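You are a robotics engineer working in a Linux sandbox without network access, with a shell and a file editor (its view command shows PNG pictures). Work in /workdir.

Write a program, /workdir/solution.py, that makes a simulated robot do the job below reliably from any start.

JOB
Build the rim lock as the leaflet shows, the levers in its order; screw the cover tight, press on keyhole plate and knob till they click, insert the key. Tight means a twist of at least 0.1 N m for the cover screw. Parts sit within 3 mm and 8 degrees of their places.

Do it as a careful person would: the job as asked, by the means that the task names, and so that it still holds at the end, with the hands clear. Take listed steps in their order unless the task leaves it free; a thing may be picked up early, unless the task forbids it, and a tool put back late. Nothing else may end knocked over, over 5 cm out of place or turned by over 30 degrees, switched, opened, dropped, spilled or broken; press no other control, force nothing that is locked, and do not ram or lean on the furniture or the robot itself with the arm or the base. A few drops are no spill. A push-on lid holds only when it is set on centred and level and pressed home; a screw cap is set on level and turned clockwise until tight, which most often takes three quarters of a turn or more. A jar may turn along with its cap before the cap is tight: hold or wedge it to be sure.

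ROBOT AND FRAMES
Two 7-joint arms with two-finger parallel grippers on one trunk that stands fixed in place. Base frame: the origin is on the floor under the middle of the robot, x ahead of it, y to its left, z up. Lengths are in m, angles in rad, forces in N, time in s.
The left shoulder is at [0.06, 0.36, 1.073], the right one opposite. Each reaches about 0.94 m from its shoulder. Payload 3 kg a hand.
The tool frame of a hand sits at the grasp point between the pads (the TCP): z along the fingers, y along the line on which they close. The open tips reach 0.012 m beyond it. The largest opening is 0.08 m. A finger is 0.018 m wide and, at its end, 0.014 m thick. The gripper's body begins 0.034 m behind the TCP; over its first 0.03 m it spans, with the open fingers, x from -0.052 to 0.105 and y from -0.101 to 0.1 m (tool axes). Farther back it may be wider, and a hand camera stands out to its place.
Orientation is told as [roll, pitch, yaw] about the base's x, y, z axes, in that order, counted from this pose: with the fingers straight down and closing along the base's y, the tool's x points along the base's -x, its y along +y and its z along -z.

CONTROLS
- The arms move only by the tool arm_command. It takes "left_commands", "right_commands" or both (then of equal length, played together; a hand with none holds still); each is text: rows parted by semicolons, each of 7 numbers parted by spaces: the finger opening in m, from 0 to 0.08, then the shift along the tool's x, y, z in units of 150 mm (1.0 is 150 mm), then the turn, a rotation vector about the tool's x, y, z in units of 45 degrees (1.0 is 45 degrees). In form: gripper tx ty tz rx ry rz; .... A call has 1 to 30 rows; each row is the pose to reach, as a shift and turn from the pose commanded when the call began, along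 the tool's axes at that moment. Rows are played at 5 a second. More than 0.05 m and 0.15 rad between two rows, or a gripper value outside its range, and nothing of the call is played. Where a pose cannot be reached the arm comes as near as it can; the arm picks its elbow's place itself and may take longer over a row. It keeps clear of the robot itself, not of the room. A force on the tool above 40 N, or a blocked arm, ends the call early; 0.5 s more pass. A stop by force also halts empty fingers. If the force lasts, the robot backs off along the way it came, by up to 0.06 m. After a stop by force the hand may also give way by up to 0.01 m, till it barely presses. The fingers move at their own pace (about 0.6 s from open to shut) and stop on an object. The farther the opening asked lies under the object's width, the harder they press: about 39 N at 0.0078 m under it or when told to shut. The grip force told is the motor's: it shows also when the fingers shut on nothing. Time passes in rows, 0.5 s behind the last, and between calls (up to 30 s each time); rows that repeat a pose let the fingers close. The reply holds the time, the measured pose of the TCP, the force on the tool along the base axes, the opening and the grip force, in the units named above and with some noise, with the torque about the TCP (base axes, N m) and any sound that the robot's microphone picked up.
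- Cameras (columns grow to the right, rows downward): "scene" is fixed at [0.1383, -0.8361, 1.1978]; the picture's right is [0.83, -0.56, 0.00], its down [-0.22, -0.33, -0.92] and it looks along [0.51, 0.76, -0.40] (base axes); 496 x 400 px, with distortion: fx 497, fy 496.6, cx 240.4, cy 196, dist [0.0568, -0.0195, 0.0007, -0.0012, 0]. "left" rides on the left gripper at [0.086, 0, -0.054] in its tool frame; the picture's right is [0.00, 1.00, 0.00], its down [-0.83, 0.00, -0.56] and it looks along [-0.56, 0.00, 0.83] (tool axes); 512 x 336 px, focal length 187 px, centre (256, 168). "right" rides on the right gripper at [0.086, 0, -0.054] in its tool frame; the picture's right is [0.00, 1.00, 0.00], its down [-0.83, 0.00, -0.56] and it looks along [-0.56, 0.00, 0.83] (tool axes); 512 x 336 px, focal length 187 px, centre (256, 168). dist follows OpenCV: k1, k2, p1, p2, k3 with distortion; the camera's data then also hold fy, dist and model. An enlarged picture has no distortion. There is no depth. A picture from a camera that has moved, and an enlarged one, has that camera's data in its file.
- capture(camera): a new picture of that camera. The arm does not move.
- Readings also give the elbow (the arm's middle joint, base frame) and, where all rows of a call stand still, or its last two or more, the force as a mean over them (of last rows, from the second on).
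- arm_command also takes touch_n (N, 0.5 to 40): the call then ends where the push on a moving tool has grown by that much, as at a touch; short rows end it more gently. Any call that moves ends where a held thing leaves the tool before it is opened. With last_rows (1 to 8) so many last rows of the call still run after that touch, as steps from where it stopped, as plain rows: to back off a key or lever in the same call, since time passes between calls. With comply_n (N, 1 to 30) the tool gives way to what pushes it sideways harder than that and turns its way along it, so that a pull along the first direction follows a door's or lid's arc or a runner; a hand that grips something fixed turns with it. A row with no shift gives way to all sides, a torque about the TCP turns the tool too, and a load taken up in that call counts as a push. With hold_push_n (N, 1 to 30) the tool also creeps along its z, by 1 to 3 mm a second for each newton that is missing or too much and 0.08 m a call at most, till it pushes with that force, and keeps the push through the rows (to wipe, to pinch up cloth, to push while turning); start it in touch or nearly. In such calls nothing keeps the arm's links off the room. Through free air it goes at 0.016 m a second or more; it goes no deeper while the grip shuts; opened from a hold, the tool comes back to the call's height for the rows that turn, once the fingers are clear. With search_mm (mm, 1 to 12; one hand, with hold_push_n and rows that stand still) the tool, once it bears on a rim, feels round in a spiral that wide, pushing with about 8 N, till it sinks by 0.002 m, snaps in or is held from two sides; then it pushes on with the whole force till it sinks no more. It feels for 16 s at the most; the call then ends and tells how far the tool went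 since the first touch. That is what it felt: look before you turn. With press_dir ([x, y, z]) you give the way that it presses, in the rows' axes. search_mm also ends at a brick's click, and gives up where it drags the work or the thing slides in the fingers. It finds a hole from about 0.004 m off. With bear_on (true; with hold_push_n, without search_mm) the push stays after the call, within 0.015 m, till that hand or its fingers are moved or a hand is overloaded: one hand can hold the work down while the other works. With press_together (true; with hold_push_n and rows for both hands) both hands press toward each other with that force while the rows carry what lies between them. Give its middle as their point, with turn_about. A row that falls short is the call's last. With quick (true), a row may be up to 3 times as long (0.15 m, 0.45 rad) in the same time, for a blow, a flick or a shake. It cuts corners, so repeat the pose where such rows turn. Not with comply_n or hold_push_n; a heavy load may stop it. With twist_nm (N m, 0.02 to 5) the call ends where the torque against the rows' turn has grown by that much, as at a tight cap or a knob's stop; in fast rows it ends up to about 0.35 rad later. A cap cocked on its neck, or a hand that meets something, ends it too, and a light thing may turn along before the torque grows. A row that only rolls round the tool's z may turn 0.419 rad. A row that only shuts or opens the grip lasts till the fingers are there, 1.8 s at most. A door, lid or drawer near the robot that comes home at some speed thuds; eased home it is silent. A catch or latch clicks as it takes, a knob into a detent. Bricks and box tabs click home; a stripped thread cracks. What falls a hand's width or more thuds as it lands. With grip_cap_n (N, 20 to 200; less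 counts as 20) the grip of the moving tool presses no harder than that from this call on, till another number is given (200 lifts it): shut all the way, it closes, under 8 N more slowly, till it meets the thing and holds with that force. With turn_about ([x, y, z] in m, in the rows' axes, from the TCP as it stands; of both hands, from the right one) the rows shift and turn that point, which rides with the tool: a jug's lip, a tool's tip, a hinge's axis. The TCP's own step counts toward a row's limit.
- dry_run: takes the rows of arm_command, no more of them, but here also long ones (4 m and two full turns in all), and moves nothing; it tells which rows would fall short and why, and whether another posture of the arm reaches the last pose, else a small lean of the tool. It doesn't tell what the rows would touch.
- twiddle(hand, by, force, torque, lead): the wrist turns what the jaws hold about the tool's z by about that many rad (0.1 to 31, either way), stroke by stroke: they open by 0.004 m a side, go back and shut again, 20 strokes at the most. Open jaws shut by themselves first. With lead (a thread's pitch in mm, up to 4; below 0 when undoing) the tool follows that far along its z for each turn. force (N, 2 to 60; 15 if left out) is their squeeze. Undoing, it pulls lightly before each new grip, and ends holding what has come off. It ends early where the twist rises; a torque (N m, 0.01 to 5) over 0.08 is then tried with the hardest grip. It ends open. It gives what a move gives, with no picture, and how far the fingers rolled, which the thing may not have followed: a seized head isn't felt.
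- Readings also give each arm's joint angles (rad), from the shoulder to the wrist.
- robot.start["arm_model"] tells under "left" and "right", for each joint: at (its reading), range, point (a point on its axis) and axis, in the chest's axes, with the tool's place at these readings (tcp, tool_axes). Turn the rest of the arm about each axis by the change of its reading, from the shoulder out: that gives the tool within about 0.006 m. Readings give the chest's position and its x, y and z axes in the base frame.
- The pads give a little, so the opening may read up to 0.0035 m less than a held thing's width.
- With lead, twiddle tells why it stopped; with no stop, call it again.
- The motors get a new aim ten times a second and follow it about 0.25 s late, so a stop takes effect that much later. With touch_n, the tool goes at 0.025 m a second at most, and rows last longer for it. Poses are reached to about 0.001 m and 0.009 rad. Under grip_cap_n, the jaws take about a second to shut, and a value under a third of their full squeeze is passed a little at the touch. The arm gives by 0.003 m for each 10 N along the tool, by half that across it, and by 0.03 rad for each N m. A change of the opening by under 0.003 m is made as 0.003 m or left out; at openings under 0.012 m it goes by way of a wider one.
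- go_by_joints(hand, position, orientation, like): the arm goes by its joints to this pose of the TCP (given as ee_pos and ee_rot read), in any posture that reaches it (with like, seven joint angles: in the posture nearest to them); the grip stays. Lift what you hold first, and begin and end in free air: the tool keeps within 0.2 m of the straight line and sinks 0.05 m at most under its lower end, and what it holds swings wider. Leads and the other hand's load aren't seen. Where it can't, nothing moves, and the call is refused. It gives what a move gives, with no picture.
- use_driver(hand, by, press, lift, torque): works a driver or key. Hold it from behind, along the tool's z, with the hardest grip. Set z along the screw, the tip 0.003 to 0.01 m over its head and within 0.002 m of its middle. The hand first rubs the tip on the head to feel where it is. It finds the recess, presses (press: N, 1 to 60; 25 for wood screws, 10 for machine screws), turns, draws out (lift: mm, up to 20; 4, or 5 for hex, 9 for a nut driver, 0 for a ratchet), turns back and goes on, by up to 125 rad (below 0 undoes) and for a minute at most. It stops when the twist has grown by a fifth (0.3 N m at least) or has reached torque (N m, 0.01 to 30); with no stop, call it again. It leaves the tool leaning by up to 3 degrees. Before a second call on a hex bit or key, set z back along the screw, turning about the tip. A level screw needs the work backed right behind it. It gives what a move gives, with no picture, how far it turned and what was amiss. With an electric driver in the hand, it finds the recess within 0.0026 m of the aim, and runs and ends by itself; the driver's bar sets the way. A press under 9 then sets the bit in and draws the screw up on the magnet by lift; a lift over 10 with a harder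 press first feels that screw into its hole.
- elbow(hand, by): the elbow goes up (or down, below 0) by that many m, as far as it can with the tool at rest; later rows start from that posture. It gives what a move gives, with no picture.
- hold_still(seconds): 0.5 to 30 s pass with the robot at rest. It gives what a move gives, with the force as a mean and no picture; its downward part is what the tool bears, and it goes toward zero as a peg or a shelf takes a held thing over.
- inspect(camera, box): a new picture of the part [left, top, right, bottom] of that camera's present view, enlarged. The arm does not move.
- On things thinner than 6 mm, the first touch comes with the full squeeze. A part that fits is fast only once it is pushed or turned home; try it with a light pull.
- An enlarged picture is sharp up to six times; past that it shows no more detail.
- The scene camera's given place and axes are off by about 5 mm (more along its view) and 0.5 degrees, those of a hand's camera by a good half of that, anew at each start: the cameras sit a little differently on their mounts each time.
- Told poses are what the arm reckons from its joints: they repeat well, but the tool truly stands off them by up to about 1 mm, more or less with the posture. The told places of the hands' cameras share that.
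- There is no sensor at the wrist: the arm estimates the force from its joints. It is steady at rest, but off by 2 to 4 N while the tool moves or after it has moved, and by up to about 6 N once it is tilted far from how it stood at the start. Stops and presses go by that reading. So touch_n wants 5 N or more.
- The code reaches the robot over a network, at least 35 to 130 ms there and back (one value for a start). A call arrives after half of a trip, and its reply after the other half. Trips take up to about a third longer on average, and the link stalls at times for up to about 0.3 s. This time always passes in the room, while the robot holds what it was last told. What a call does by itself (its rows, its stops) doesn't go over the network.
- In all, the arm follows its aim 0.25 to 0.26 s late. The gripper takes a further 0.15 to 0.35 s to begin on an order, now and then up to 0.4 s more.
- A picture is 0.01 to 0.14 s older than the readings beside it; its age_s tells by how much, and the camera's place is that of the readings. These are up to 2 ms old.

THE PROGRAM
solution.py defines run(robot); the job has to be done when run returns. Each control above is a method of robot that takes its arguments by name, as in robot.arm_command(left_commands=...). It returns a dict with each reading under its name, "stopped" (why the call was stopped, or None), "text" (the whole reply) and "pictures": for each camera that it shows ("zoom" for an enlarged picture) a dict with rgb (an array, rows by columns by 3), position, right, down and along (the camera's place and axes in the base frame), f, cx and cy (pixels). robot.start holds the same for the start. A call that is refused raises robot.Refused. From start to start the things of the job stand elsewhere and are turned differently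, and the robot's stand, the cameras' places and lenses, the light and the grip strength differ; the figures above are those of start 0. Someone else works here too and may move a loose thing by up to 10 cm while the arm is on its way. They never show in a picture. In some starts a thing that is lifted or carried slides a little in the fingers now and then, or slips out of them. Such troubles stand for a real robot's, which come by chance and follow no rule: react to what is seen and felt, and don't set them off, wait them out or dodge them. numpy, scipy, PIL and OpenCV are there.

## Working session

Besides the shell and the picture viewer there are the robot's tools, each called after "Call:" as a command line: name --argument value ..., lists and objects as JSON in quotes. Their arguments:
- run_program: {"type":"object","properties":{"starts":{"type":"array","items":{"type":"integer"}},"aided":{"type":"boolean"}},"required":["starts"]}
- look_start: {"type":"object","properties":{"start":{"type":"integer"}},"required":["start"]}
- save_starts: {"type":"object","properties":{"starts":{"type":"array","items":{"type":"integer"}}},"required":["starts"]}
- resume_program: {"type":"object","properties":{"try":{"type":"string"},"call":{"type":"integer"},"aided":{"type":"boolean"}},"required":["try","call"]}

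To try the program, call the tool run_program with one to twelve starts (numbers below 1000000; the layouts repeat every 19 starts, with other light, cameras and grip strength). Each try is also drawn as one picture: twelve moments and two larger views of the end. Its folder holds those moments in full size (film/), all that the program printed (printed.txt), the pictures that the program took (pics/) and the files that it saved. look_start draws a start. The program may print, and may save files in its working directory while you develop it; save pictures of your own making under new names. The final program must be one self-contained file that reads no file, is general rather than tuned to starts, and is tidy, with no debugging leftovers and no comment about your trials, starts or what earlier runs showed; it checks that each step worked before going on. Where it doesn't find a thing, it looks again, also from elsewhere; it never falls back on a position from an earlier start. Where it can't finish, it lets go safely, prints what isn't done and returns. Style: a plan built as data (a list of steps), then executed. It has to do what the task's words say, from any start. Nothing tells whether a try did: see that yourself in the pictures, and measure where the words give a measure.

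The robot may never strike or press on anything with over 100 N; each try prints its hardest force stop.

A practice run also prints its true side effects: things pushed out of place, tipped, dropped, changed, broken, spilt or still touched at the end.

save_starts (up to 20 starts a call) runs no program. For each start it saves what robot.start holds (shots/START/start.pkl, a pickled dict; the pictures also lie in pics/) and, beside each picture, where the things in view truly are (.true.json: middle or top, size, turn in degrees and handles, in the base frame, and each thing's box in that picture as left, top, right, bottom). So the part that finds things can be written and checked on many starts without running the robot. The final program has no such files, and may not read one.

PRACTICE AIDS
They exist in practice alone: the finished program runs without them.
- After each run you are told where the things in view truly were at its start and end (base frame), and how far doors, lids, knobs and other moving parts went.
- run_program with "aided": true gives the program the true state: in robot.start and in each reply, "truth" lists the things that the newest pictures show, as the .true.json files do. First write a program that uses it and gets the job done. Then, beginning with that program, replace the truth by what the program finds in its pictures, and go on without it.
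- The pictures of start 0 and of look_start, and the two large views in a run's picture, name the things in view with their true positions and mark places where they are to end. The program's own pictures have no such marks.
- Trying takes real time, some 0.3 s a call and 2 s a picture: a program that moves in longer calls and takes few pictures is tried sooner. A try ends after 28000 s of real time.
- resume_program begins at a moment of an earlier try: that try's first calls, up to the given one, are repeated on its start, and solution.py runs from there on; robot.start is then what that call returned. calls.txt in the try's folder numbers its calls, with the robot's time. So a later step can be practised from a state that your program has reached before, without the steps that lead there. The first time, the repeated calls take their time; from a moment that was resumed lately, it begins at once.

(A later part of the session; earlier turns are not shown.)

```bash
cd /workdir; sed -n 327,406p src/g_locksmith.py; cat src/d_arm.py; cat src/h_plan.py
```

```text
        def direct(source):
            return next(Planner(self.bench, name).grasps(self.right, source, self.target_of(name)), None)

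        kind, plainest = KINDS[name], direct(None)
        if plainest is None:
            self.draw_near("case")
            raise Setback(f"no way to put the {name} in its place", "case")
        if self.bench.carrier_of(name) == "rack" and direct(self.bench.pose(name)) is None:
            self.draw_near("rack")
        for _ in range(4):
            toppled = is_toppled(self.bench.pose(name))
            grasp = None if toppled and kind.stands else direct(self.bench.pose(name))
            if grasp:
                if not toppled and grasp.lean() > plainest.lean() + 4:
                    self.relay(name, [self.left])
                self.give_way(self.left, self.bench.pose(name), 300)
                return self.take(self.right, name, lambda: direct(self.bench.pose(name)))
            if not self.relay(name, [self.right, self.left] if toppled else [self.left, self.right]):
                if toppled or not kind.handles or not Planner(self.bench, name).slide(self.left, 70):
                    break
                self.park(self.right)
                self.slide(self.left, name, 70)
        raise Setback(f"no way to take the {name} to its place", name)

    # -- building

    def target_of(self, name):
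        """A part's seat in the base frame, moved as far as its mates sit off their own seats."""
        seat, change = self.seats[name], np.eye(4)
        if seat.mates:
            planned = np.array([apply(self.seats[mate].pose, point) for mate, point in seat.mates])
            actual = np.array([apply(self.bench.built[mate], point) for mate, point in seat.mates])
            a, b = ((points - points.mean(0)) @ (1, 1j, 0) for points in (planned, actual))
            angle = wrap(np.degrees(np.angle(np.vdot(a, b))), 90)
            change = shift(*actual.mean(0)[:2]) @ turn("z", angle) @ shift(*-planned.mean(0)[:2])
        return self.bench.pose("case") @ change @ seat.pose

    def aim_for(self, name):
        """The tool's pose with the held part in its seat."""
        return KINDS[name].nearest(self.target_of(name), self.grasp.target) @ self.grasp.tool

    def hover_for(self, name):
        seat, home = self.seats[name], self.aim_for(name)
        return pose(-seat.aside * upright(home)[:3, 0]) @ lifted(home, seat.entry + 4)

    def note_built(self, name, place):
        """Notes a part's measured place in the case, level and at its seat's height."""
        place = inverse(self.bench.pose("case")) @ place @ shift(z=KINDS[name].height())
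        self.bench.loose.pop(name, None)
        self.bench.built[name] = flat(*place[:2, 3], self.seats[name].pose[2, 3], yaw_of(place))

    def bring_over(self, hover):
        """Carries the held part to this pose; it is turned beside the lock, and comes in lengthwise if it can."""
        back, lengthwise = (self.right.aim - hover)[:3, 3], self.bench.pose("case")[:3, 0]
        beside = [pose(np.clip(back @ way, -120, 120) * way) @ hover for way in (lengthwise, unit(back))]
        self.travel(self.right, hover, via=[place for place in beside if self.right.reaches(place)][:1])

    def line_up(self, name):
        """Brings the held part over its seat, by what both cameras see of it and of the lock."""
        arm, corners = self.right, KINDS[name].shape.corners
        for _ in range(3):
            views = self.lookout.view_lock((arm, self.left), apply(self.bench.pose(name), corners))
            fit = self.lookout.in_hand(views, name, arm.pose, self.grasp)
            if fit.share < self.lookout.SEEN:
                self.put_back()
                raise Setback(f"the {name} was not in the hand as it was taken")
            self.grasp.tool = inverse(fit.pose) @ arm.pose
            self.note_hold()
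            for mate in {mate for mate, _ in self.seats[name].mates}:
                seen = self.lookout.in_lock(views, mate, self.bench.pose(mate), 0.3)
                if seen.share > self.lookout.SEEN:
                    self.note_built(mate, seen.pose)
            goal, points = self.hover_for(name), apply(fit.pose, corners)
            if np.linalg.norm(apply(goal @ inverse(arm.pose), points) - points, axis=1).max() < 4:
                return
            self.carry(arm, goal)

    def insert(self, name):
        """Lowers the held part into its seat; where it bears too early, looks and tries again."""
        arm, seat = self.right, self.seats[name]
from b_models import *
from c_vision import *

# ----------------------------------------------------------------------------
# One arm with its gripper and camera
# ----------------------------------------------------------------------------


class Arm:
    """`aim` is the commanded pose and `pose` the one read back; both are the TCP's."""

    LONGEST, WIDEST = 714.0, 80.0
    WRIST, STROKE = (-105.0, 200.0), 240.0
    VIEW = np.array([512, 336])
    FOCAL = 186.7

    def __init__(self, robot, side):
        self.robot, self.side = robot, side
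        self.sign = 1 if side == "left" else -1
        self.shoulder = np.array([60.0, 360.0 * self.sign, 1073.0])
        self.parking = flat(580, 430 * self.sign, 930) @ DOWN
        self.correction, self.offset, self.clicks = np.eye(4), np.zeros(3), 0
        self.read(robot.start)
        self.aim, self.opening = self.pose, min(self.width, self.WIDEST)

    def read(self, reply):
        angles = Rotation.from_euler("xyz", reply[f"{self.side}_ee_rot"])
        position = 1000 * np.array(reply[f"{self.side}_ee_pos"]) + self.offset
        self.pose = pose(position, angles.as_matrix()) @ DOWN
        self.width = 1000 * reply[f"{self.side}_gripper_width"]
        force = reply[f"{self.side}_wrist_force"]
        self.push, self.load = force[2], np.linalg.norm(force)
        self.text = reply.get("text", "")
        self.clicks += any(line.startswith("heard") and ("snap" in line or "click" in line)
                           for line in self.text.splitlines())
        return reply

    def order(self, control, **arguments):
        """Calls one of the robot's controls; tells why it was stopped, if it was."""
        try:
            return self.read(control(**arguments))["stopped"]
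        except self.robot.Refused as refusal:
            self.read(self.robot.hold_still(seconds=0.5))
            self.text = str(refusal)
            return self.text

    # -- reach

    def stretch(self, tool):
        """How far the wrist would be from the shoulder, for one pose or for many."""
        out = tool[..., :3, 3] - self.shoulder
        along = (out * tool[..., :3, 2]).sum(-1)
        return np.hypot(np.sqrt(np.abs((out * out).sum(-1) - along ** 2)) - 88, along - 207)

    def forearm(self, tool):
        """The way that the forearm would point, with the elbow up."""
        stretch = np.clip(self.stretch(tool), 300, self.LONGEST)
        dip = np.arccos((393 ** 2 + stretch ** 2 - 326 ** 2) / (2 * 393 * stretch))
        return unit(unit(tool[:3, 3] - 207 * tool[:3, 2] - self.shoulder) - (0, 0, np.tan(dip)))

    def roll(self, tool):
        """The hand's turn from the forearm's direction, counted within the wrist's range."""
        x, y, _ = self.forearm(tool) @ tool[:3, :3]
        middle = np.mean(self.WRIST)
        return wrap(self.sign * np.degrees(np.arctan2(y, -x)) - middle) + middle

    def strain(self, tool):
        """How far the wrist would be turned from its handiest angle; a nearly straight arm counts too."""
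        return abs(self.roll(tool) - 30) + 15 * max(self.stretch(tool) - self.LONGEST + 8, 0)

    def reaches(self, tool):
        """Whether the arm gets there, without flipping its wrist for a lean."""
        return (self.stretch(tool) < self.LONGEST and self.WRIST[0] < self.roll(tool) < self.WRIST[1]
                and abs(self.roll(tool) - self.roll(upright(tool))) < 60)

    # -- moving

    def way(self, start, end, step, angle=7.0):
        """Poses along a straight line; the hand turns the way that its wrist allows."""
        swing = wrap(yaw_of(upright(end)) - yaw_of(upright(start)))
        swing += 360 * round((-self.sign * (self.roll(end) - self.roll(start)) - swing) / 360)
        lean = to_vector(inverse(turn("z", swing) @ start) @ end)[3:]
        travel = end[:3, 3] - start[:3, 3]
        turning = abs(swing) + np.degrees(np.linalg.norm(lean))
        count = int(max(np.linalg.norm(travel) / step, turning / angle)) + 1
        poses = [pose(start[:3, 3] + share * travel,
                      (turn("z", share * swing) @ start @ from_vector(np.r_[0, 0, 0, share * lean]))[:3, :3])
                 for share in np.arange(1, count + 1) / count]
        return [self.within_reach(between) for between in poses[:-1]] + [end]

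    def within_reach(self, tool):
        inward = unit((self.shoulder - tool[:3, 3]) * (1, 1, 0))
        return pose(inward * max(self.stretch(tool) - self.LONGEST - 2, 0)) @ tool

    def play(self, poses, **options):
        """Plays the poses as rows; tells whether all of them were reached."""
        if np.linalg.norm((self.aim - self.pose)[:3, 3]) > 5 + 0.4 * self.load:
            self.aim = self.pose
        for first in range(0, len(poses), 20):
            batch = poses[first:first + 20]
            rows = (to_vector(inverse(self.aim) @ target) / np.repeat([150, np.pi / 4], 3) for target in batch)
            text = ";".join(" ".join(f"{value:.5f}" for value in (self.opening / 1000, *row)) for row in rows)
            stopped = self.order(self.robot.arm_command, **{f"{self.side}_commands": text}, **options)
            self.aim = batch[-1]
            if stopped or "out of reach" in self.text:
                self.aim = self.pose
                return False
        return True

    def move(self, *targets, step=40.0, **options):
        poses, start = [], self.aim
        for target in targets:
            poses += self.way(start, target, step)
            start = target
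        return self.play(poses + [start], **options)

    def take_bearings(self):
        """In free air, takes the position read back as the commanded one if the two have drifted apart."""
        if np.linalg.norm((self.aim - self.pose)[:3, 3]) > 1.2:
            self.aim = pose(self.pose[:3, 3], self.aim[:3, :3])

    def settle(self, target, within, tries=6):
        """Comes to the target from aside till it is met, since the joints ignore very small steps."""
        command = target
        for _ in range(tries):
            self.play([shift(2, 2, 4) @ command @ from_vector(np.r_[0, 0, 0, 0.008, 0.008, 0.015]), command, command])
            miss = (target - self.pose)[:3, 3]
            if np.hypot(*miss[:2]) < within:
                break
            command = pose(0.5 * miss) @ command

    def lower(self, depth, force=7.0):
        """Goes straight down by this depth, or till the push has grown by the force."""
        depths = np.linspace(0, depth, int(depth / 1.8) + 2)[1:]
        self.play([lifted(self.aim, -down) for down in (*depths, depth)], touch_n=force)

    def wiggle(self):
        """Circles with a light push till what is held sinks off a rim, then goes down till it bears again."""
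        start, height = self.aim, self.pose[2, 3]
        for nudge in arc(0, 0, 1.2, count=4):
            self.play(2 * [shift(*nudge, -1.8) @ start])
            if self.pose[2, 3] < height - 1:
                break
        else:
            self.play([lifted(start, -1.8), start, start])
        self.lower(4, 5)

    def press(self, over, force):
        """Pushes down till a click or this force, then lets up; keeps the TCP over the given pose."""
        start, clicks, idle = self.aim, self.clicks, self.push
        for _ in range(16):
            command = shift(*(over - self.pose)[:2, 3], -1.3) @ self.aim
            if not self.play([command, command]) or self.clicks > clicks or self.push - idle > force:
                break
        eased = pose((*over[:2, 3], self.pose[2, 3]), start[:3, :3])
        self.play([eased, eased])

    def spin(self, degrees):
        """Rolls the hand about its fingers, clockwise as seen from the wrist."""
        shares = np.linspace(0, 1, int(abs(degrees) / 22) + 2)[1:]
        return self.play([self.aim @ turn("z", share * degrees) for share in shares])

    def roll_to(self, roll):
        return self.spin(self.sign * (roll - self.roll(self.aim)))

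    def screw(self, width, turns):
        """Turns a head of this width that stands between the open fingers, stroke by stroke."""
        opening, start = self.opening, self.roll(self.aim)
        for _ in range(int(np.ceil(360 * turns / self.STROKE))):
            turned = (self.roll_to(np.mean(self.WRIST) + self.STROKE / 2) and self.grip(width)
                      and self.spin(self.STROKE))
            self.set_opening(opening)
            if not turned:
                break
        self.roll_to(start)

    def drive(self, turns, twist):
        """Works the held screwdriver; tells whether the screw has stopped it by this twist (N m)."""
        stopped = self.order(self.robot.use_driver, hand=self.side, by=float(2 * np.pi * turns), press=10, lift=4,
                             torque=twist)
        self.aim = self.pose
        return "twist has grown" in (stopped or "")

    def unwind(self):
        """Rises, then parks by the joints, in a posture like the one at the start."""
        self.move(self.within_reach(lifted(self.aim, max(self.parking[2, 3] - self.aim[2, 3], 0))))
        self.order(self.robot.go_by_joints, hand=self.side, position=(self.parking[:3, 3] / 1000).tolist(),
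                   orientation=[0, 0, 0], like=list(map(float, self.robot.start[f"{self.side}_joint angles"])))
        self.aim = self.pose

    def grip(self, width):
        """Shuts the fingers; tells whether they hold something of this width."""
        self.set_opening(0)
        return abs(self.width - width) < 3.5

    def set_opening(self, width):
        width = float(np.clip(width, 0, self.WIDEST))
        if width != self.opening:
            self.opening = width
            any(self.play([self.aim]) for _ in range(3))

    # -- looking

    def camera(self):
        return self.pose @ MOUNT @ self.correction

    def window(self, points):
        """The part of the camera's view (left, top, right, bottom) that holds these points."""
        local = apply(inverse(self.camera()), points)
        pixels = self.VIEW / 2 + self.FOCAL * local[:, :2] / np.maximum(local[:, 2:], 10)
        return np.r_[np.clip(pixels.min(0), 0, self.VIEW), np.clip(pixels.max(0), 0, self.VIEW)]

    def enlarged(self, window):
        share = np.clip(((window[2:] - window[:2]) / self.VIEW).max(), 1 / 6, 1)
        size = np.ceil(share * self.VIEW)
        corner = np.clip(np.round((window[:2] + window[2:] - size) / 2), 0, self.VIEW - size)
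        reply = self.robot.inspect(camera=self.side, box=[int(v) for v in (*corner, *(corner + size))])
        return reply["pictures"]["zoom"]

    def picture(self, data):
        """The picture; the arm's poses are shifted to agree with its camera's told place."""
        picture = Picture(data, self.correction)
        picture.tool = picture.told @ inverse(MOUNT)
        change = picture.tool[:3, 3] - self.pose[:3, 3]
        self.offset, self.aim, self.pose = self.offset + change, pose(change) @ self.aim, picture.tool
        picture.blockers = fingers_at(picture.tool, self.width)
        return picture

    def look(self, points, margin=4.0):
        """One enlarged picture that holds these points."""
        around = np.vstack([points + margin * np.array(way) for way in np.vstack([np.eye(3), -np.eye(3)])])
        return self.picture(self.enlarged(self.window(around)))

    def panorama(self, points, zoom):
        """One picture of these points, put together from enlarged ones."""
        window = self.window(points)
        corner, size = np.floor(window[:2]), np.ceil(window[2:] - window[:2])
        data = self.robot.capture(camera=self.side)["pictures"][self.side]
        whole = dict(data, f=zoom * data["f"], cx=zoom * (data["cx"] - corner[0]),
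                     cy=zoom * (data["cy"] - corner[1]))
        extent = tuple(int(v) for v in zoom * size)
        blurred = resampled(data, whole, extent)[0]
        rgb, tile = blurred.copy(), self.VIEW / zoom
        counts = np.ceil((size - 4) / (tile - 4)).astype(int)
        for x in np.linspace(0, max(size[0] - tile[0], 0), counts[0]):
            for y in np.linspace(0, max(size[1] - tile[1], 0), counts[1]):
                start = corner + (x, y)
                piece, covered = resampled(self.enlarged(np.r_[start, start + tile]), whole, extent)
                gain = np.median((blurred[covered] + 1) / (piece[covered] + 1), axis=0)
                rgb[covered] = gain * piece[covered]
        return self.picture(dict(whole, rgb=np.clip(rgb, 0, 255).astype(np.uint8)))

    def calibrate(self):
        """Finds how the camera sits on its mount from its view of the open fingers."""
        self.correction, pictures = np.eye(4), []
        for _, place in fingers_at(self.pose, self.width):
            picture = self.look(apply(place, FINGER.corners[FINGER.corners[:, 2] > -10]), margin=7)
            finger = inverse(self.pose) @ place
            picture.camera, picture.blockers = MOUNT, []
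            pictures.append((picture, finger))
        pair = Shape.joined([(FINGER, finger) for _, finger in pictures])
        pictures = [picture for picture, _ in pictures]
        guesses = best_guesses(pictures, pair, [np.eye(4)], grid((9, 1), (9, 1), (9, 1)), 0.7)
        fit = best_fit(pictures, pair, guesses, [5, 5, 5, 0.4, 0.4, 0.4])
        self.correction = inverse(MOUNT) @ inverse(fit.pose) @ MOUNT
        return fit.share > 0.7
from g_locksmith import *

# ----------------------------------------------------------------------------
# The plan
# ----------------------------------------------------------------------------


class Step:
    def __init__(self, label, skill, *arguments, tries=8):
        self.label, self.skill, self.arguments, self.tries = label, skill, arguments, tries


def fitting(name, *seat, **options):
    return Step(f"fit the {name}", Locksmith.fit, name, Seat(*seat, **options))


def on(name, *points):
    return tuple((name, point) for point in points)


PLAN = [
    Step("find the parts", Locksmith.take_stock),
    Step("read the leaflet", Locksmith.read_leaflet),
    Step("draw the rack into reach", Locksmith.draw_near, "rack"),
    Step("draw the case into reach", Locksmith.draw_near, "case"),
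    fitting("follower", flat(*HUB, FLOOR), 13),
    fitting("latch", flat(0.2, 22, FLOOR), 22),
    fitting("snib", flat(26, 54.5, FLOOR), 22),
    fitting("spring", flat(-28, 22, FLOOR), 10, slack=2.0),
    fitting("bolt", flat(0.2, -14, FLOOR), 28),
    fitting("link", flat(-28.9, 22, 11.4), 10, mates=on("follower", (0, -16, 17)) + on("latch", (-8, 0, 17))),
    *(Step(f"fit lever {level + 1}", Locksmith.fit_lever, level, Seat(flat(*PIVOT, 6 + 3 * level), 25 - 3 * level))
      for level in range(len(LEVERS))),
    fitting("cover", flat(0, 0, RIM), 7, slack=2.4, aside=45),
    fitting("first screw", flat(*SCREW_POSTS[0], 22.2), 5, slack=1.4, wiggle=True),
    fitting("second screw", flat(*SCREW_POSTS[1], 22.2), 5, slack=1.4, wiggle=True),
    Step("run the first screw in", Locksmith.run_in, "first screw"),
    Step("run the second screw in", Locksmith.run_in, "second screw"),
    Step("tighten the first screw", Locksmith.tighten, "first screw", tries=12),
    Step("tighten the second screw", Locksmith.tighten, "second screw", tries=12),
    Step("put the screwdriver back", Locksmith.return_driver),
    fitting("spindle", flat(*HUB, 3.8), 24, slack=4, mates=on("follower", (-4, 0, 0), (4, 0, 0))),
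    fitting("keyhole plate", flat(*KEYWAY, LID), 4.5, slack=2.4, snaps=True,
            mates=on("cover", (1, -38, 0), (19, -38, 0))),
    Step("press the keyhole plate till it clicks", Locksmith.press_home, "keyhole plate"),
    fitting("rose", flat(*HUB, LID), 27, mates=on("spindle", (0, 0, 50))),
    fitting("key", flat(*KEYWAY, 1), 33, slack=4, play=5.5, mates=on("keyhole plate", (0, 0, 6))),
    fitting("knob", flat(*HUB, 36.8), 17.5, slack=5.5, snaps=True, mates=on("spindle", (-4, 0, 50), (4, 0, 50))),
    Step("press the knob till it clicks", Locksmith.press_home, "knob"),
]


def run(robot):
    locksmith, steps = Locksmith(robot), list(PLAN)
    while steps and locksmith.attempt(steps[0]):
        steps.pop(0)
    locksmith.stand_back()
    print("Not done: " + "; ".join(step.label for step in steps) if steps else "The rim lock is built.")
```

```bash
cd /workdir; cat w/t_drv.py; python3 w/t_drv.py 2>&1 | tail -60; nproc
```

```text
import glob,re,numpy as np
from scipy.spatial.transform import Rotation as R
np.set_printoptions(suppress=True,precision=1,floatmode='fixed',sign=' ')
v=lambda s:np.array(s.strip('[]').replace(',',' ').split(),float)
for d in sorted(glob.glob('/workdir/runs/041_*')+glob.glob('/workdir/runs/038_*')):
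    L=open(d+'/log.txt').read().split('\n'); tcp=off=None; t=0; true={}
    for i,l in enumerate(L):
        if l.startswith('STEP'): step=l.split()[1]
        m=re.match(r'  #\d+ (\w+) r .* p=(\[.*?\]) w=(\S+) F=(\[.*?\]) t=(\d+)',l)
        if 'driver_in_hand' in l: tip=v(re.search(r'p=(\[.*?\])',l).group(1)); off=tip-tcp
        if 'measure_screw' in l: sc=v(re.search(r'p=(\[.*?\])',l).group(1))
        if m and m.group(1)=='use_dri':
            e=v(m.group(2)); D=L[i+1]; mo,rot=map(v,re.findall(r'(\[.*?\])',D)[-2:])
            r=R.from_euler('xyz',rot,degrees=True)
            print(d[-11:].replace('_start','/'),step,'off',off,'aim',(tcp+off-sc)[:2],'h%.1f'%((tcp+off-sc)[2]-15),'rot',rot,'tipend',e+r.apply(off)-sc-(0,0,15),'F',v(m.group(4)),'M',(mo*10),'dt',int(m.group(5))-t,l[l.index('turned')+7:].replace('| stopped:','')[:26])
        if m: tcp=v(m.group(2)); t=int(m.group(5))
038/53 20 off [  -0.4    2.4 -172.4] aim [-0.6  0.7] h6.1 rot [-1.6 -0.3 71.6] tipend [-0.8 -0.2 -2.9] F [ 0.3  0.4  0.9] M [-2.6 -0.6 -1.5] dt 19  1.414  the twist has grow
038/53 21 off [  -0.6    1.6 -171.5] aim [-0.1  0.1] h5.9 rot [-0.2 -0.6 94.3] tipend [-0.0 -0.3 -2.7] F [-0.5 -0.3  1.0] M [-0.1 -1.3  0.6] dt 26  0.087  the twist has grow
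038/54 20 off [  -1.9    1.1 -174.8] aim [-1.0  1.3] h6.0 rot [-1.0 -1.4 73.0] tipend [-1.2  2.0 -2.8] F [-0.2  1.3 -0.4] M [-1.9 -1.7 -1.3] dt 24  1.431  the twist has grow
038/54 21 off [  -3.4    1.3 -174.3] aim [-1.3 -0.4] h5.2 rot [-0.8 -0.8 98.1] tipend [-0.4 -0.5 -2.9] F [-0.4  0.5  0.2] M [-1.4 -2.2 -0.3] dt 27  0.367  the twist has grow
038/55 20 off [  -2.2   -0.7 -171.5] aim [-0.8 -0.9] h6.0 rot [  0.3  -0.8 -71.7] tipend [-10.9  -2.7   0.2] F [ 1.5 -0.6 -1.1] M [ 0.6  2.5 -0.9] dt 43  8.43  it turns freely and
038/55 20 off [  -2.3    0.3 -171.0] aim [ 0.7 -0.1] h6.1 rot [  0.4  -0.9 154.7] tipend [ 0.7  0.3 -2.9] F [ 0.7 -0.6  0.9] M [ 1.6  2.6 -1.7] dt 14  0.349  the twist has grow
038/55 21 off [  -2.7    0.1 -171.4] aim [ 0.0 -0.0] h5.7 rot [ 0.6 -2.0  4.0] tipend [ 1.2 -0.1 -2.3] F [ 1.3 -0.2  1.0] M [ 1.1  2.9 -1.5] dt 33  0.838  the twist has grow
038/56 20 off [  -2.3    2.2 -172.5] aim [ 0.1  0.4] h5.2 rot [  0.0  -2.1 -25.4] tipend [ 1.2  0.9 -3.2] F [ 0.1  0.0  0.9] M [-2.7 -0.4  0.5] dt 30  1.361  the twist has grow
038/56 20 off [  -3.8    1.6 -171.8] aim [-1.4  1.8] h5.8 rot [ -0.3  -1.0 144.3] tipend [-0.3  0.7 -2.5] F [ 0.3  0.5  1.7] M [-0.7  0.0  1.6] dt 18  0.0  the twist has grown
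038/56 20 off [  -3.1    1.7 -172.0] aim [-0.1  1.3] h6.2 rot [ -0.2  -0.6 135.5] tipend [-0.0 -0.4 -6.1] F [ 0.1  1.0  0.1] M [-1.1 -0.2  1.2] dt 20  0.0  the twist has grown
038/56 20 off [  -2.7    1.0 -172.1] aim [-0.4  0.7] h5.7 rot [  0.0  -0.8 125.6] tipend [ 0.3 -0.3 -6.0] F [ 1.8 -0.4  1.8] M [-2.1 -0.4  0.8] dt 21  0.0  the twist has grown
038/56 20 off [  -1.8    1.1 -172.2] aim [ 0.4  1.1] h6.0 rot [  0.0  -1.1 116.3] tipend [-0.6  0.6 -6.2] F [ 0.3  0.3  0.3] M [-0.7 -1.0  0.1] dt 19  0.0  the twist has grown
038/56 21 off [  -2.5    1.4 -172.2] aim [-0.5  1.0] h6.0 rot [-0.7 -0.8 91.2] tipend [-0.4 -0.0 -3.3] F [ 0.2 -0.6  0.6] M [-1.5  0.7  1.2] dt 28  1.134  the twist has grow
038/58 20 off [  -3.1    2.7 -171.5] aim [-0.4  0.1] h6.6 rot [-1.3 -1.0 78.5] tipend [-1.5  0.8 -3.5] F [-1.9 -1.5  1.5] M [-0.5 -1.7  2.0] dt 23  1.676  the twist has grow
038/58 21 off [  -3.5    2.3 -171.8] aim [ 0.2  0.7] h5.8 rot [ -0.5  -1.2 102.6] tipend [-0.8  0.1 -3.7] F [-3.0  0.5  2.0] M [-3.7 -2.9 -0.1] dt 27  0.087  the twist has grow
038/59 20 off [  -1.4   -1.1 -175.4] aim [-0.4  0.8] h6.2 rot [ 0.5 -1.6 63.0] tipend [-1.0  0.9 -5.4] F [ 0.4 -0.5  0.2] M [-0.2 -0.6  0.4] dt 24  1.396  the twist has grow
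038/59 20 off [  -1.5   -1.6 -175.9] aim [ 0.5  0.3] h5.3 rot [  0.8  -1.3 144.5] tipend [-1.6 -0.3 -5.7] F [ 1.5 -0.4 -0.4] M [-1.3  0.1  1.0] dt 15  0.087  the twist has grow
038/59 20 off [  -2.8   -0.8 -175.8] aim [-0.2  0.0] h5.8 rot [  1.3  -1.5 133.7] tipend [-0.2 -1.6 -6.1] F [ 2.7 -1.1  0.4] M [-0.9  1.1  1.0] dt 16  0.0  the twist has grown
038/59 20 off [  -2.9   -1.3 -176.0] aim [-1.3  0.1] h6.3 rot [  0.8  -1.1 125.0] tipend [-0.6 -0.4 -3.0] F [ 0.9 -0.5  0.0] M [-1.1  0.3  1.0] dt 21  0.0  the twist has grown
038/59 20 off [  -2.3   -0.7 -175.9] aim [ 0.0 -0.3] h5.8 rot [  0.7  -0.9 118.3] tipend [-0.5 -0.5 -5.8] F [ 0.7  0.1  0.4] M [-2.4  0.2 -0.1] dt 17  0.0  the twist has grown
038/59 21 off [  -2.6   -0.9 -176.7] aim [-0.9  0.4] h5.8 rot [ 0.8 -2.2 -4.1] tipend [ 0.6 -1.0 -3.8] F [ 0.3  0.3  0.5] M [-3.7 -1.3 -0.2] dt 31  1.187  the twist has grow
041/64 20 off [  -3.0    2.5 -171.5] aim [-1.0  1.6] h5.8 rot [-1.0 -1.4 61.0] tipend [-1.1  0.7 -3.1] F [ 0.1  0.7  0.9] M [-3.3 -0.2  0.1] dt 26  0.611  the twist has grow
041/64 21 off [  -2.2    0.8 -171.9] aim [ 0.7  0.7] h6.5 rot [-0.6 -1.2 94.9] tipend [-0.1  1.1 -3.5] F [ 0.9  1.1 -0.1] M [-1.6 -0.6 -1.3] dt 30  0.087  the twist has grow
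041/65 20 off [  -3.3   -0.6 -170.3] aim [ 0.1  0.1] h6.0 rot [ -0.1  -2.8 -25.5] tipend [ 0.4 -0.7 -3.1] F [ 0.1 -0.2  0.0] M [ 2.5  1.1 -1.0] dt 31  1.71  the twist has grown
041/65 21 off [  -3.3    0.1 -170.8] aim [ 0.2  1.2] h6.6 rot [ 0.1 -1.5 96.9] tipend [-1.8  2.0 -3.6] F [ 0.3  1.6  1.0] M [-1.0  3.5 -0.4] dt 29  0.087  the twist has grow
041/66 20 off [   0.2   -1.0 -172.8] aim [ 1.6  0.3] h5.6 rot [ 0.1 -0.3 72.4] tipend [ 1.3  1.4 -3.4] F [ 1.4  0.9 -0.3] M [ 0.6  1.3  0.7] dt 30  0.087  the twist has grow
041/66 21 off [  -1.4   -0.3 -172.6] aim [ 0.4  0.2] h6.5 rot [  0.8  -0.5 150.4] tipend [ 0.4  0.2 -3.3] F [ 1.1  0.5 -0.5] M [ 0.2  0.2  0.0] dt 23  0.087  the twist has grow
041/67 20 off [  -2.1   -1.1 -172.7] aim [-0.3  0.8] h5.8 rot [  0.3  -2.0 114.5] tipend [-8.7  2.9 -4.0] F [-0.5 -1.1  0.7] M [-1.5  0.0 -0.3] dt 63  0.0  the bit has found no
041/67 20 off [  -3.9    0.3 -172.2] aim [-0.6  0.4] h5.8 rot [ 0.7 -1.5 91.3] tipend [-9.6  1.3 -3.7] F [-1.3 -0.6 -0.3] M [-0.5 -2.2  0.2] dt 63  0.0  the bit has found no
041/67 20 off [  -4.0    0.1 -172.3] aim [ 1.0  0.2] h5.8 rot [  1.4  -2.4 -21.7] tipend [ 1.0 -0.6 -2.6] F [ 0.4 -0.2 -0.2] M [-0.1 -1.4  0.5] dt 25  0.646  the twist has grow
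041/67 21 off [  -5.5    0.9 -173.0] aim [-0.5  0.9] h5.8 rot [-0.1 -1.9 97.0] tipend [-0.2 -0.8 -3.3] F [-1.7 -0.3  0.9] M [ 0.3 -1.6  0.7] dt 27  0.087  the twist has grow
041/68 20 off [  -0.5    2.6 -171.9] aim [ 0.1  1.5] h5.1 rot [-1.1 -0.1 78.5] tipend [-1.4  2.7 -2.9] F [-1.1  0.8 -0.6] M [-0.2 -1.4  2.0] dt 31  0.07  the twist has grown
041/68 21 off [  -1.9    1.6 -171.7] aim [ 0.2  0.4] h5.8 rot [-0.5 -1.3 90.3] tipend [ 0.1  0.2 -2.7] F [-0.8  0.4  1.8] M [-0.1 -0.4  0.8] dt 25  1.396  the twist has grow
041/69 20 off [  -1.8    2.2 -172.0] aim [ 0.5  0.0] h5.8 rot [ -0.6  -2.7 142.4] tipend [-6.4  2.6 -3.6] F [ 0.2  0.5  0.8] M [-1.0 -1.3 -0.2] dt 24  0.087  the twist has grow
041/69 21 off [  -2.1    1.2 -172.1] aim [-0.4 -0.9] h5.4 rot [ -0.5  -0.7 122.5] tipend [-0.2  0.2 -3.7] F [ 0.0  0.1  0.3] M [ 0.5 -0.1 -0.4] dt 26  0.873  the twist has grow
041/70 20 off [  -0.7    0.3 -176.6] aim [-0.4 -0.2] h6.1 rot [  0.2  -1.9 111.5] tipend [-10.6   4.7  -3.7] F [ 1.0  1.1  0.6] M [-1.1  1.2  0.7] dt 63  0.0  the bit has found no
041/70 20 off [  -1.6    0.9 -176.6] aim [-0.7  0.4] h5.6 rot [  0.5  -2.0 104.5] tipend [-8.6  7.9 -3.5] F [ 0.3  2.5 -0.3] M [-0.6 -0.8 -0.3] dt 63  0.0  the bit has found no
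041/70 20 off [  -2.5    1.5 -176.4] aim [-0.8  0.6] h6.2 rot [  0.7  -1.9 112.5] tipend [-10.3   1.4  -3.8] F [ 0.4  2.2 -0.8] M [-0.5 -0.8  0.5] dt 62  0.0  the bit has found no
041/70 20 off [  -2.8    1.1 -176.7] aim [-0.2  0.1] h6.3 rot [ 0.1 -1.9 91.0] tipend [-8.0  3.6 -3.8] F [ 1.0  1.3  0.9] M [ 0.4 -0.3  1.1] dt 63  0.0  the bit has found no
041/70 20 off [  -6.5    1.5 -176.5] aim [-1.0 -0.1] h6.1 rot [  0.1  -2.2 -13.0] tipend [ 0.7  0.1 -2.9] F [ 3.2  2.0  1.9] M [-0.1  0.6  0.4] dt 24  0.908  the twist has grow
041/70 21 off [  -6.6    1.1 -177.2] aim [-0.3  0.1] h6.2 rot [-0.4 -2.7 88.7] tipend [ 0.8  0.3 -3.3] F [ 0.6  1.2 -0.9] M [ 1.8  1.2 -1.0] dt 26  0.908  the twist has grow
041/71 20 off [   0.1    1.6 -171.9] aim [ 1.6  0.6] h5.8 rot [ -0.1  -1.8 145.2] tipend [-11.6   3.0  -4.1] F [ 1.3 -1.4  0.2] M [ 1.2  2.7  0.3] dt 63  0.0  the bit has found no
041/71 20 off [  -0.5    1.4 -172.0] aim [ 0.4 -0.8] h5.9 rot [ -0.1  -1.7 144.6] tipend [-8.9 -0.2 -4.5] F [ 1.1 -0.8  0.4] M [-0.7  1.2  0.2] dt 63  0.0  the bit has found no
041/71 20 off [  -0.7    1.1 -171.7] aim [ 0.6 -0.1] h6.1 rot [-0.2 -1.8 95.6] tipend [-7.5  9.0 -4.0] F [ 0.2 -1.5  0.7] M [-0.1  1.6 -0.5] dt 63  0.0  the bit has found no
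041/71 20 off [  -1.3    1.5 -171.9] aim [ 0.2  0.3] h6.0 rot [  0.5  -1.8 135.2] tipend [-8.2  1.5 -4.2] F [ 0.0 -1.2  1.3] M [ 0.8  1.6 -1.0] dt 63  0.0  the bit has found no
041/71 20 off [  -1.0    1.3 -171.8] aim [-0.1  0.1] h6.2 rot [ 0.0 -1.9 91.0] tipend [-5.7  8.6 -3.9] F [ 0.0 -1.8  1.2] M [ 1.2  0.8 -1.0] dt 63  0.0  the bit has found no
041/71 20 off [  -0.8    0.7 -171.9] aim [ 0.6  0.3] h5.5 rot [  0.0  -1.5 112.6] tipend [-9.3  9.8 -4.1] F [ 1.2 -1.9  0.3] M [ 0.1  0.8 -0.8] dt 63  0.0  the bit has found no
041/71 20 off [  -1.1    1.1 -172.0] aim [ 0.6  0.1] h6.3 rot [ -0.4  -1.5 101.0] tipend [-8.3  9.6 -4.2] F [ 0.1 -1.4  0.3] M [-0.6  0.6 -0.6] dt 63  0.0  the bit has found no
041/71 20 off [  -1.3    0.5 -171.9] aim [ 0.2  0.1] h6.5 rot [  0.1  -2.0 112.0] tipend [-9.7  8.3 -4.0] F [-0.2 -1.2  0.7] M [-1.2  0.3  0.3] dt 63  0.0  the bit has found no
041/71 20 off [  -1.5    0.5 -171.8] aim [ 0.5 -0.4] h6.0 rot [-0.2 -1.7 91.3] tipend [-8.6  8.7 -3.9] F [ 0.2 -1.8  1.4] M [ 1.0  0.4 -0.9] dt 63  0.0  the bit has found no
041/71 20 off [  -1.6    0.8 -171.8] aim [-0.0 -0.8] h5.2 rot [ -0.3  -1.8 115.2] tipend [-9.5  8.8 -4.0] F [-0.6 -3.1 -0.1] M [ 2.2 -0.9 -1.2] dt 62  0.0  the bit has found no
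041/79 20 off [  -1.1    2.3 -172.1] aim [ 0.0 -0.1] h6.0 rot [-0.7 -0.1 74.5] tipend [-0.9 -0.6 -2.6] F [ 0.1  1.0 -2.5] M [ 0.2  0.1  0.5] dt 29  0.087  the twist has grow
041/79 21 off [  -0.6    1.8 -171.7] aim [-0.3 -0.1] h5.7 rot [-0.7 -0.9 86.8] tipend [-0.5 -0.1 -2.9] F [ 1.1 -0.7 -1.3] M [ 0.7  1.0  0.8] dt 28  0.349  the twist has grow
041/80 20 off [   0.7   -0.9 -177.7] aim [ 1.8  0.2] h6.4 rot [  0.6  -0.6 142.4] tipend [-2.1  2.1 -9.2] F [-0.7 -0.8  0.9] M [ 4.0 -1.4  1.5] dt 24  0.087  the twist has grow
041/80 21 off [  -3.2   -0.4 -171.0] aim [-0.3  1.1] h7.0 rot [  0.3  -0.3 125.1] tipend [ 1.1 -1.0 -2.8] F [ 0.7 -3.0  3.0] M [ 4.5  1.3  0.4] dt 28  0.611  the twist has grow
041/81 20 off [   3.8    0.4 -175.7] aim [-0.6 -0.0] h5.7 rot [  0.4   0.2 -20.5] tipend [ 1.0 -0.2 -2.7] F [-0.4 -1.1 -0.9] M [ 0.7 -0.9  0.6] dt 34  1.187  the twist has grow
041/81 21 off [   2.9    0.0 -175.4] aim [ 0.3  0.1] h5.8 rot [-0.1  0.7 72.0] tipend [-0.8  0.0 -3.0] F [ 0.7  0.1 -1.6] M [-0.9 -0.6  1.0] dt 29  0.087  the twist has grow
041/82 20 off [  -1.5    2.1 -171.8] aim [ 1.3  0.2] h6.0 rot [ -0.9  -1.9 -77.3] tipend [-9.0  1.6 -4.5] F [ 1.9 -0.4 -0.5] M [ 0.8 -0.5  0.0] dt 28  4.032  the bit has left i
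041/82 20 off [  -1.2    1.3 -171.5] aim [ 1.7  0.5] h6.1 rot [  0.8  -0.9 -18.6] tipend [ 1.4  0.3 -2.6] F [ 2.0 -0.4 -0.1] M [ 1.6 -1.1  0.0] dt 25  1.187  the twist has grow
041/82 21 off [  -3.1    1.2 -171.6] aim [ 0.0  0.5] h6.0 rot [-0.9 -1.4 98.0] tipend [ 0.3 -0.0 -2.8] F [ 0.8  0.2  1.3] M [ 1.1 -0.5 -1.1] dt 28  0.087  the twist has grow
2
```

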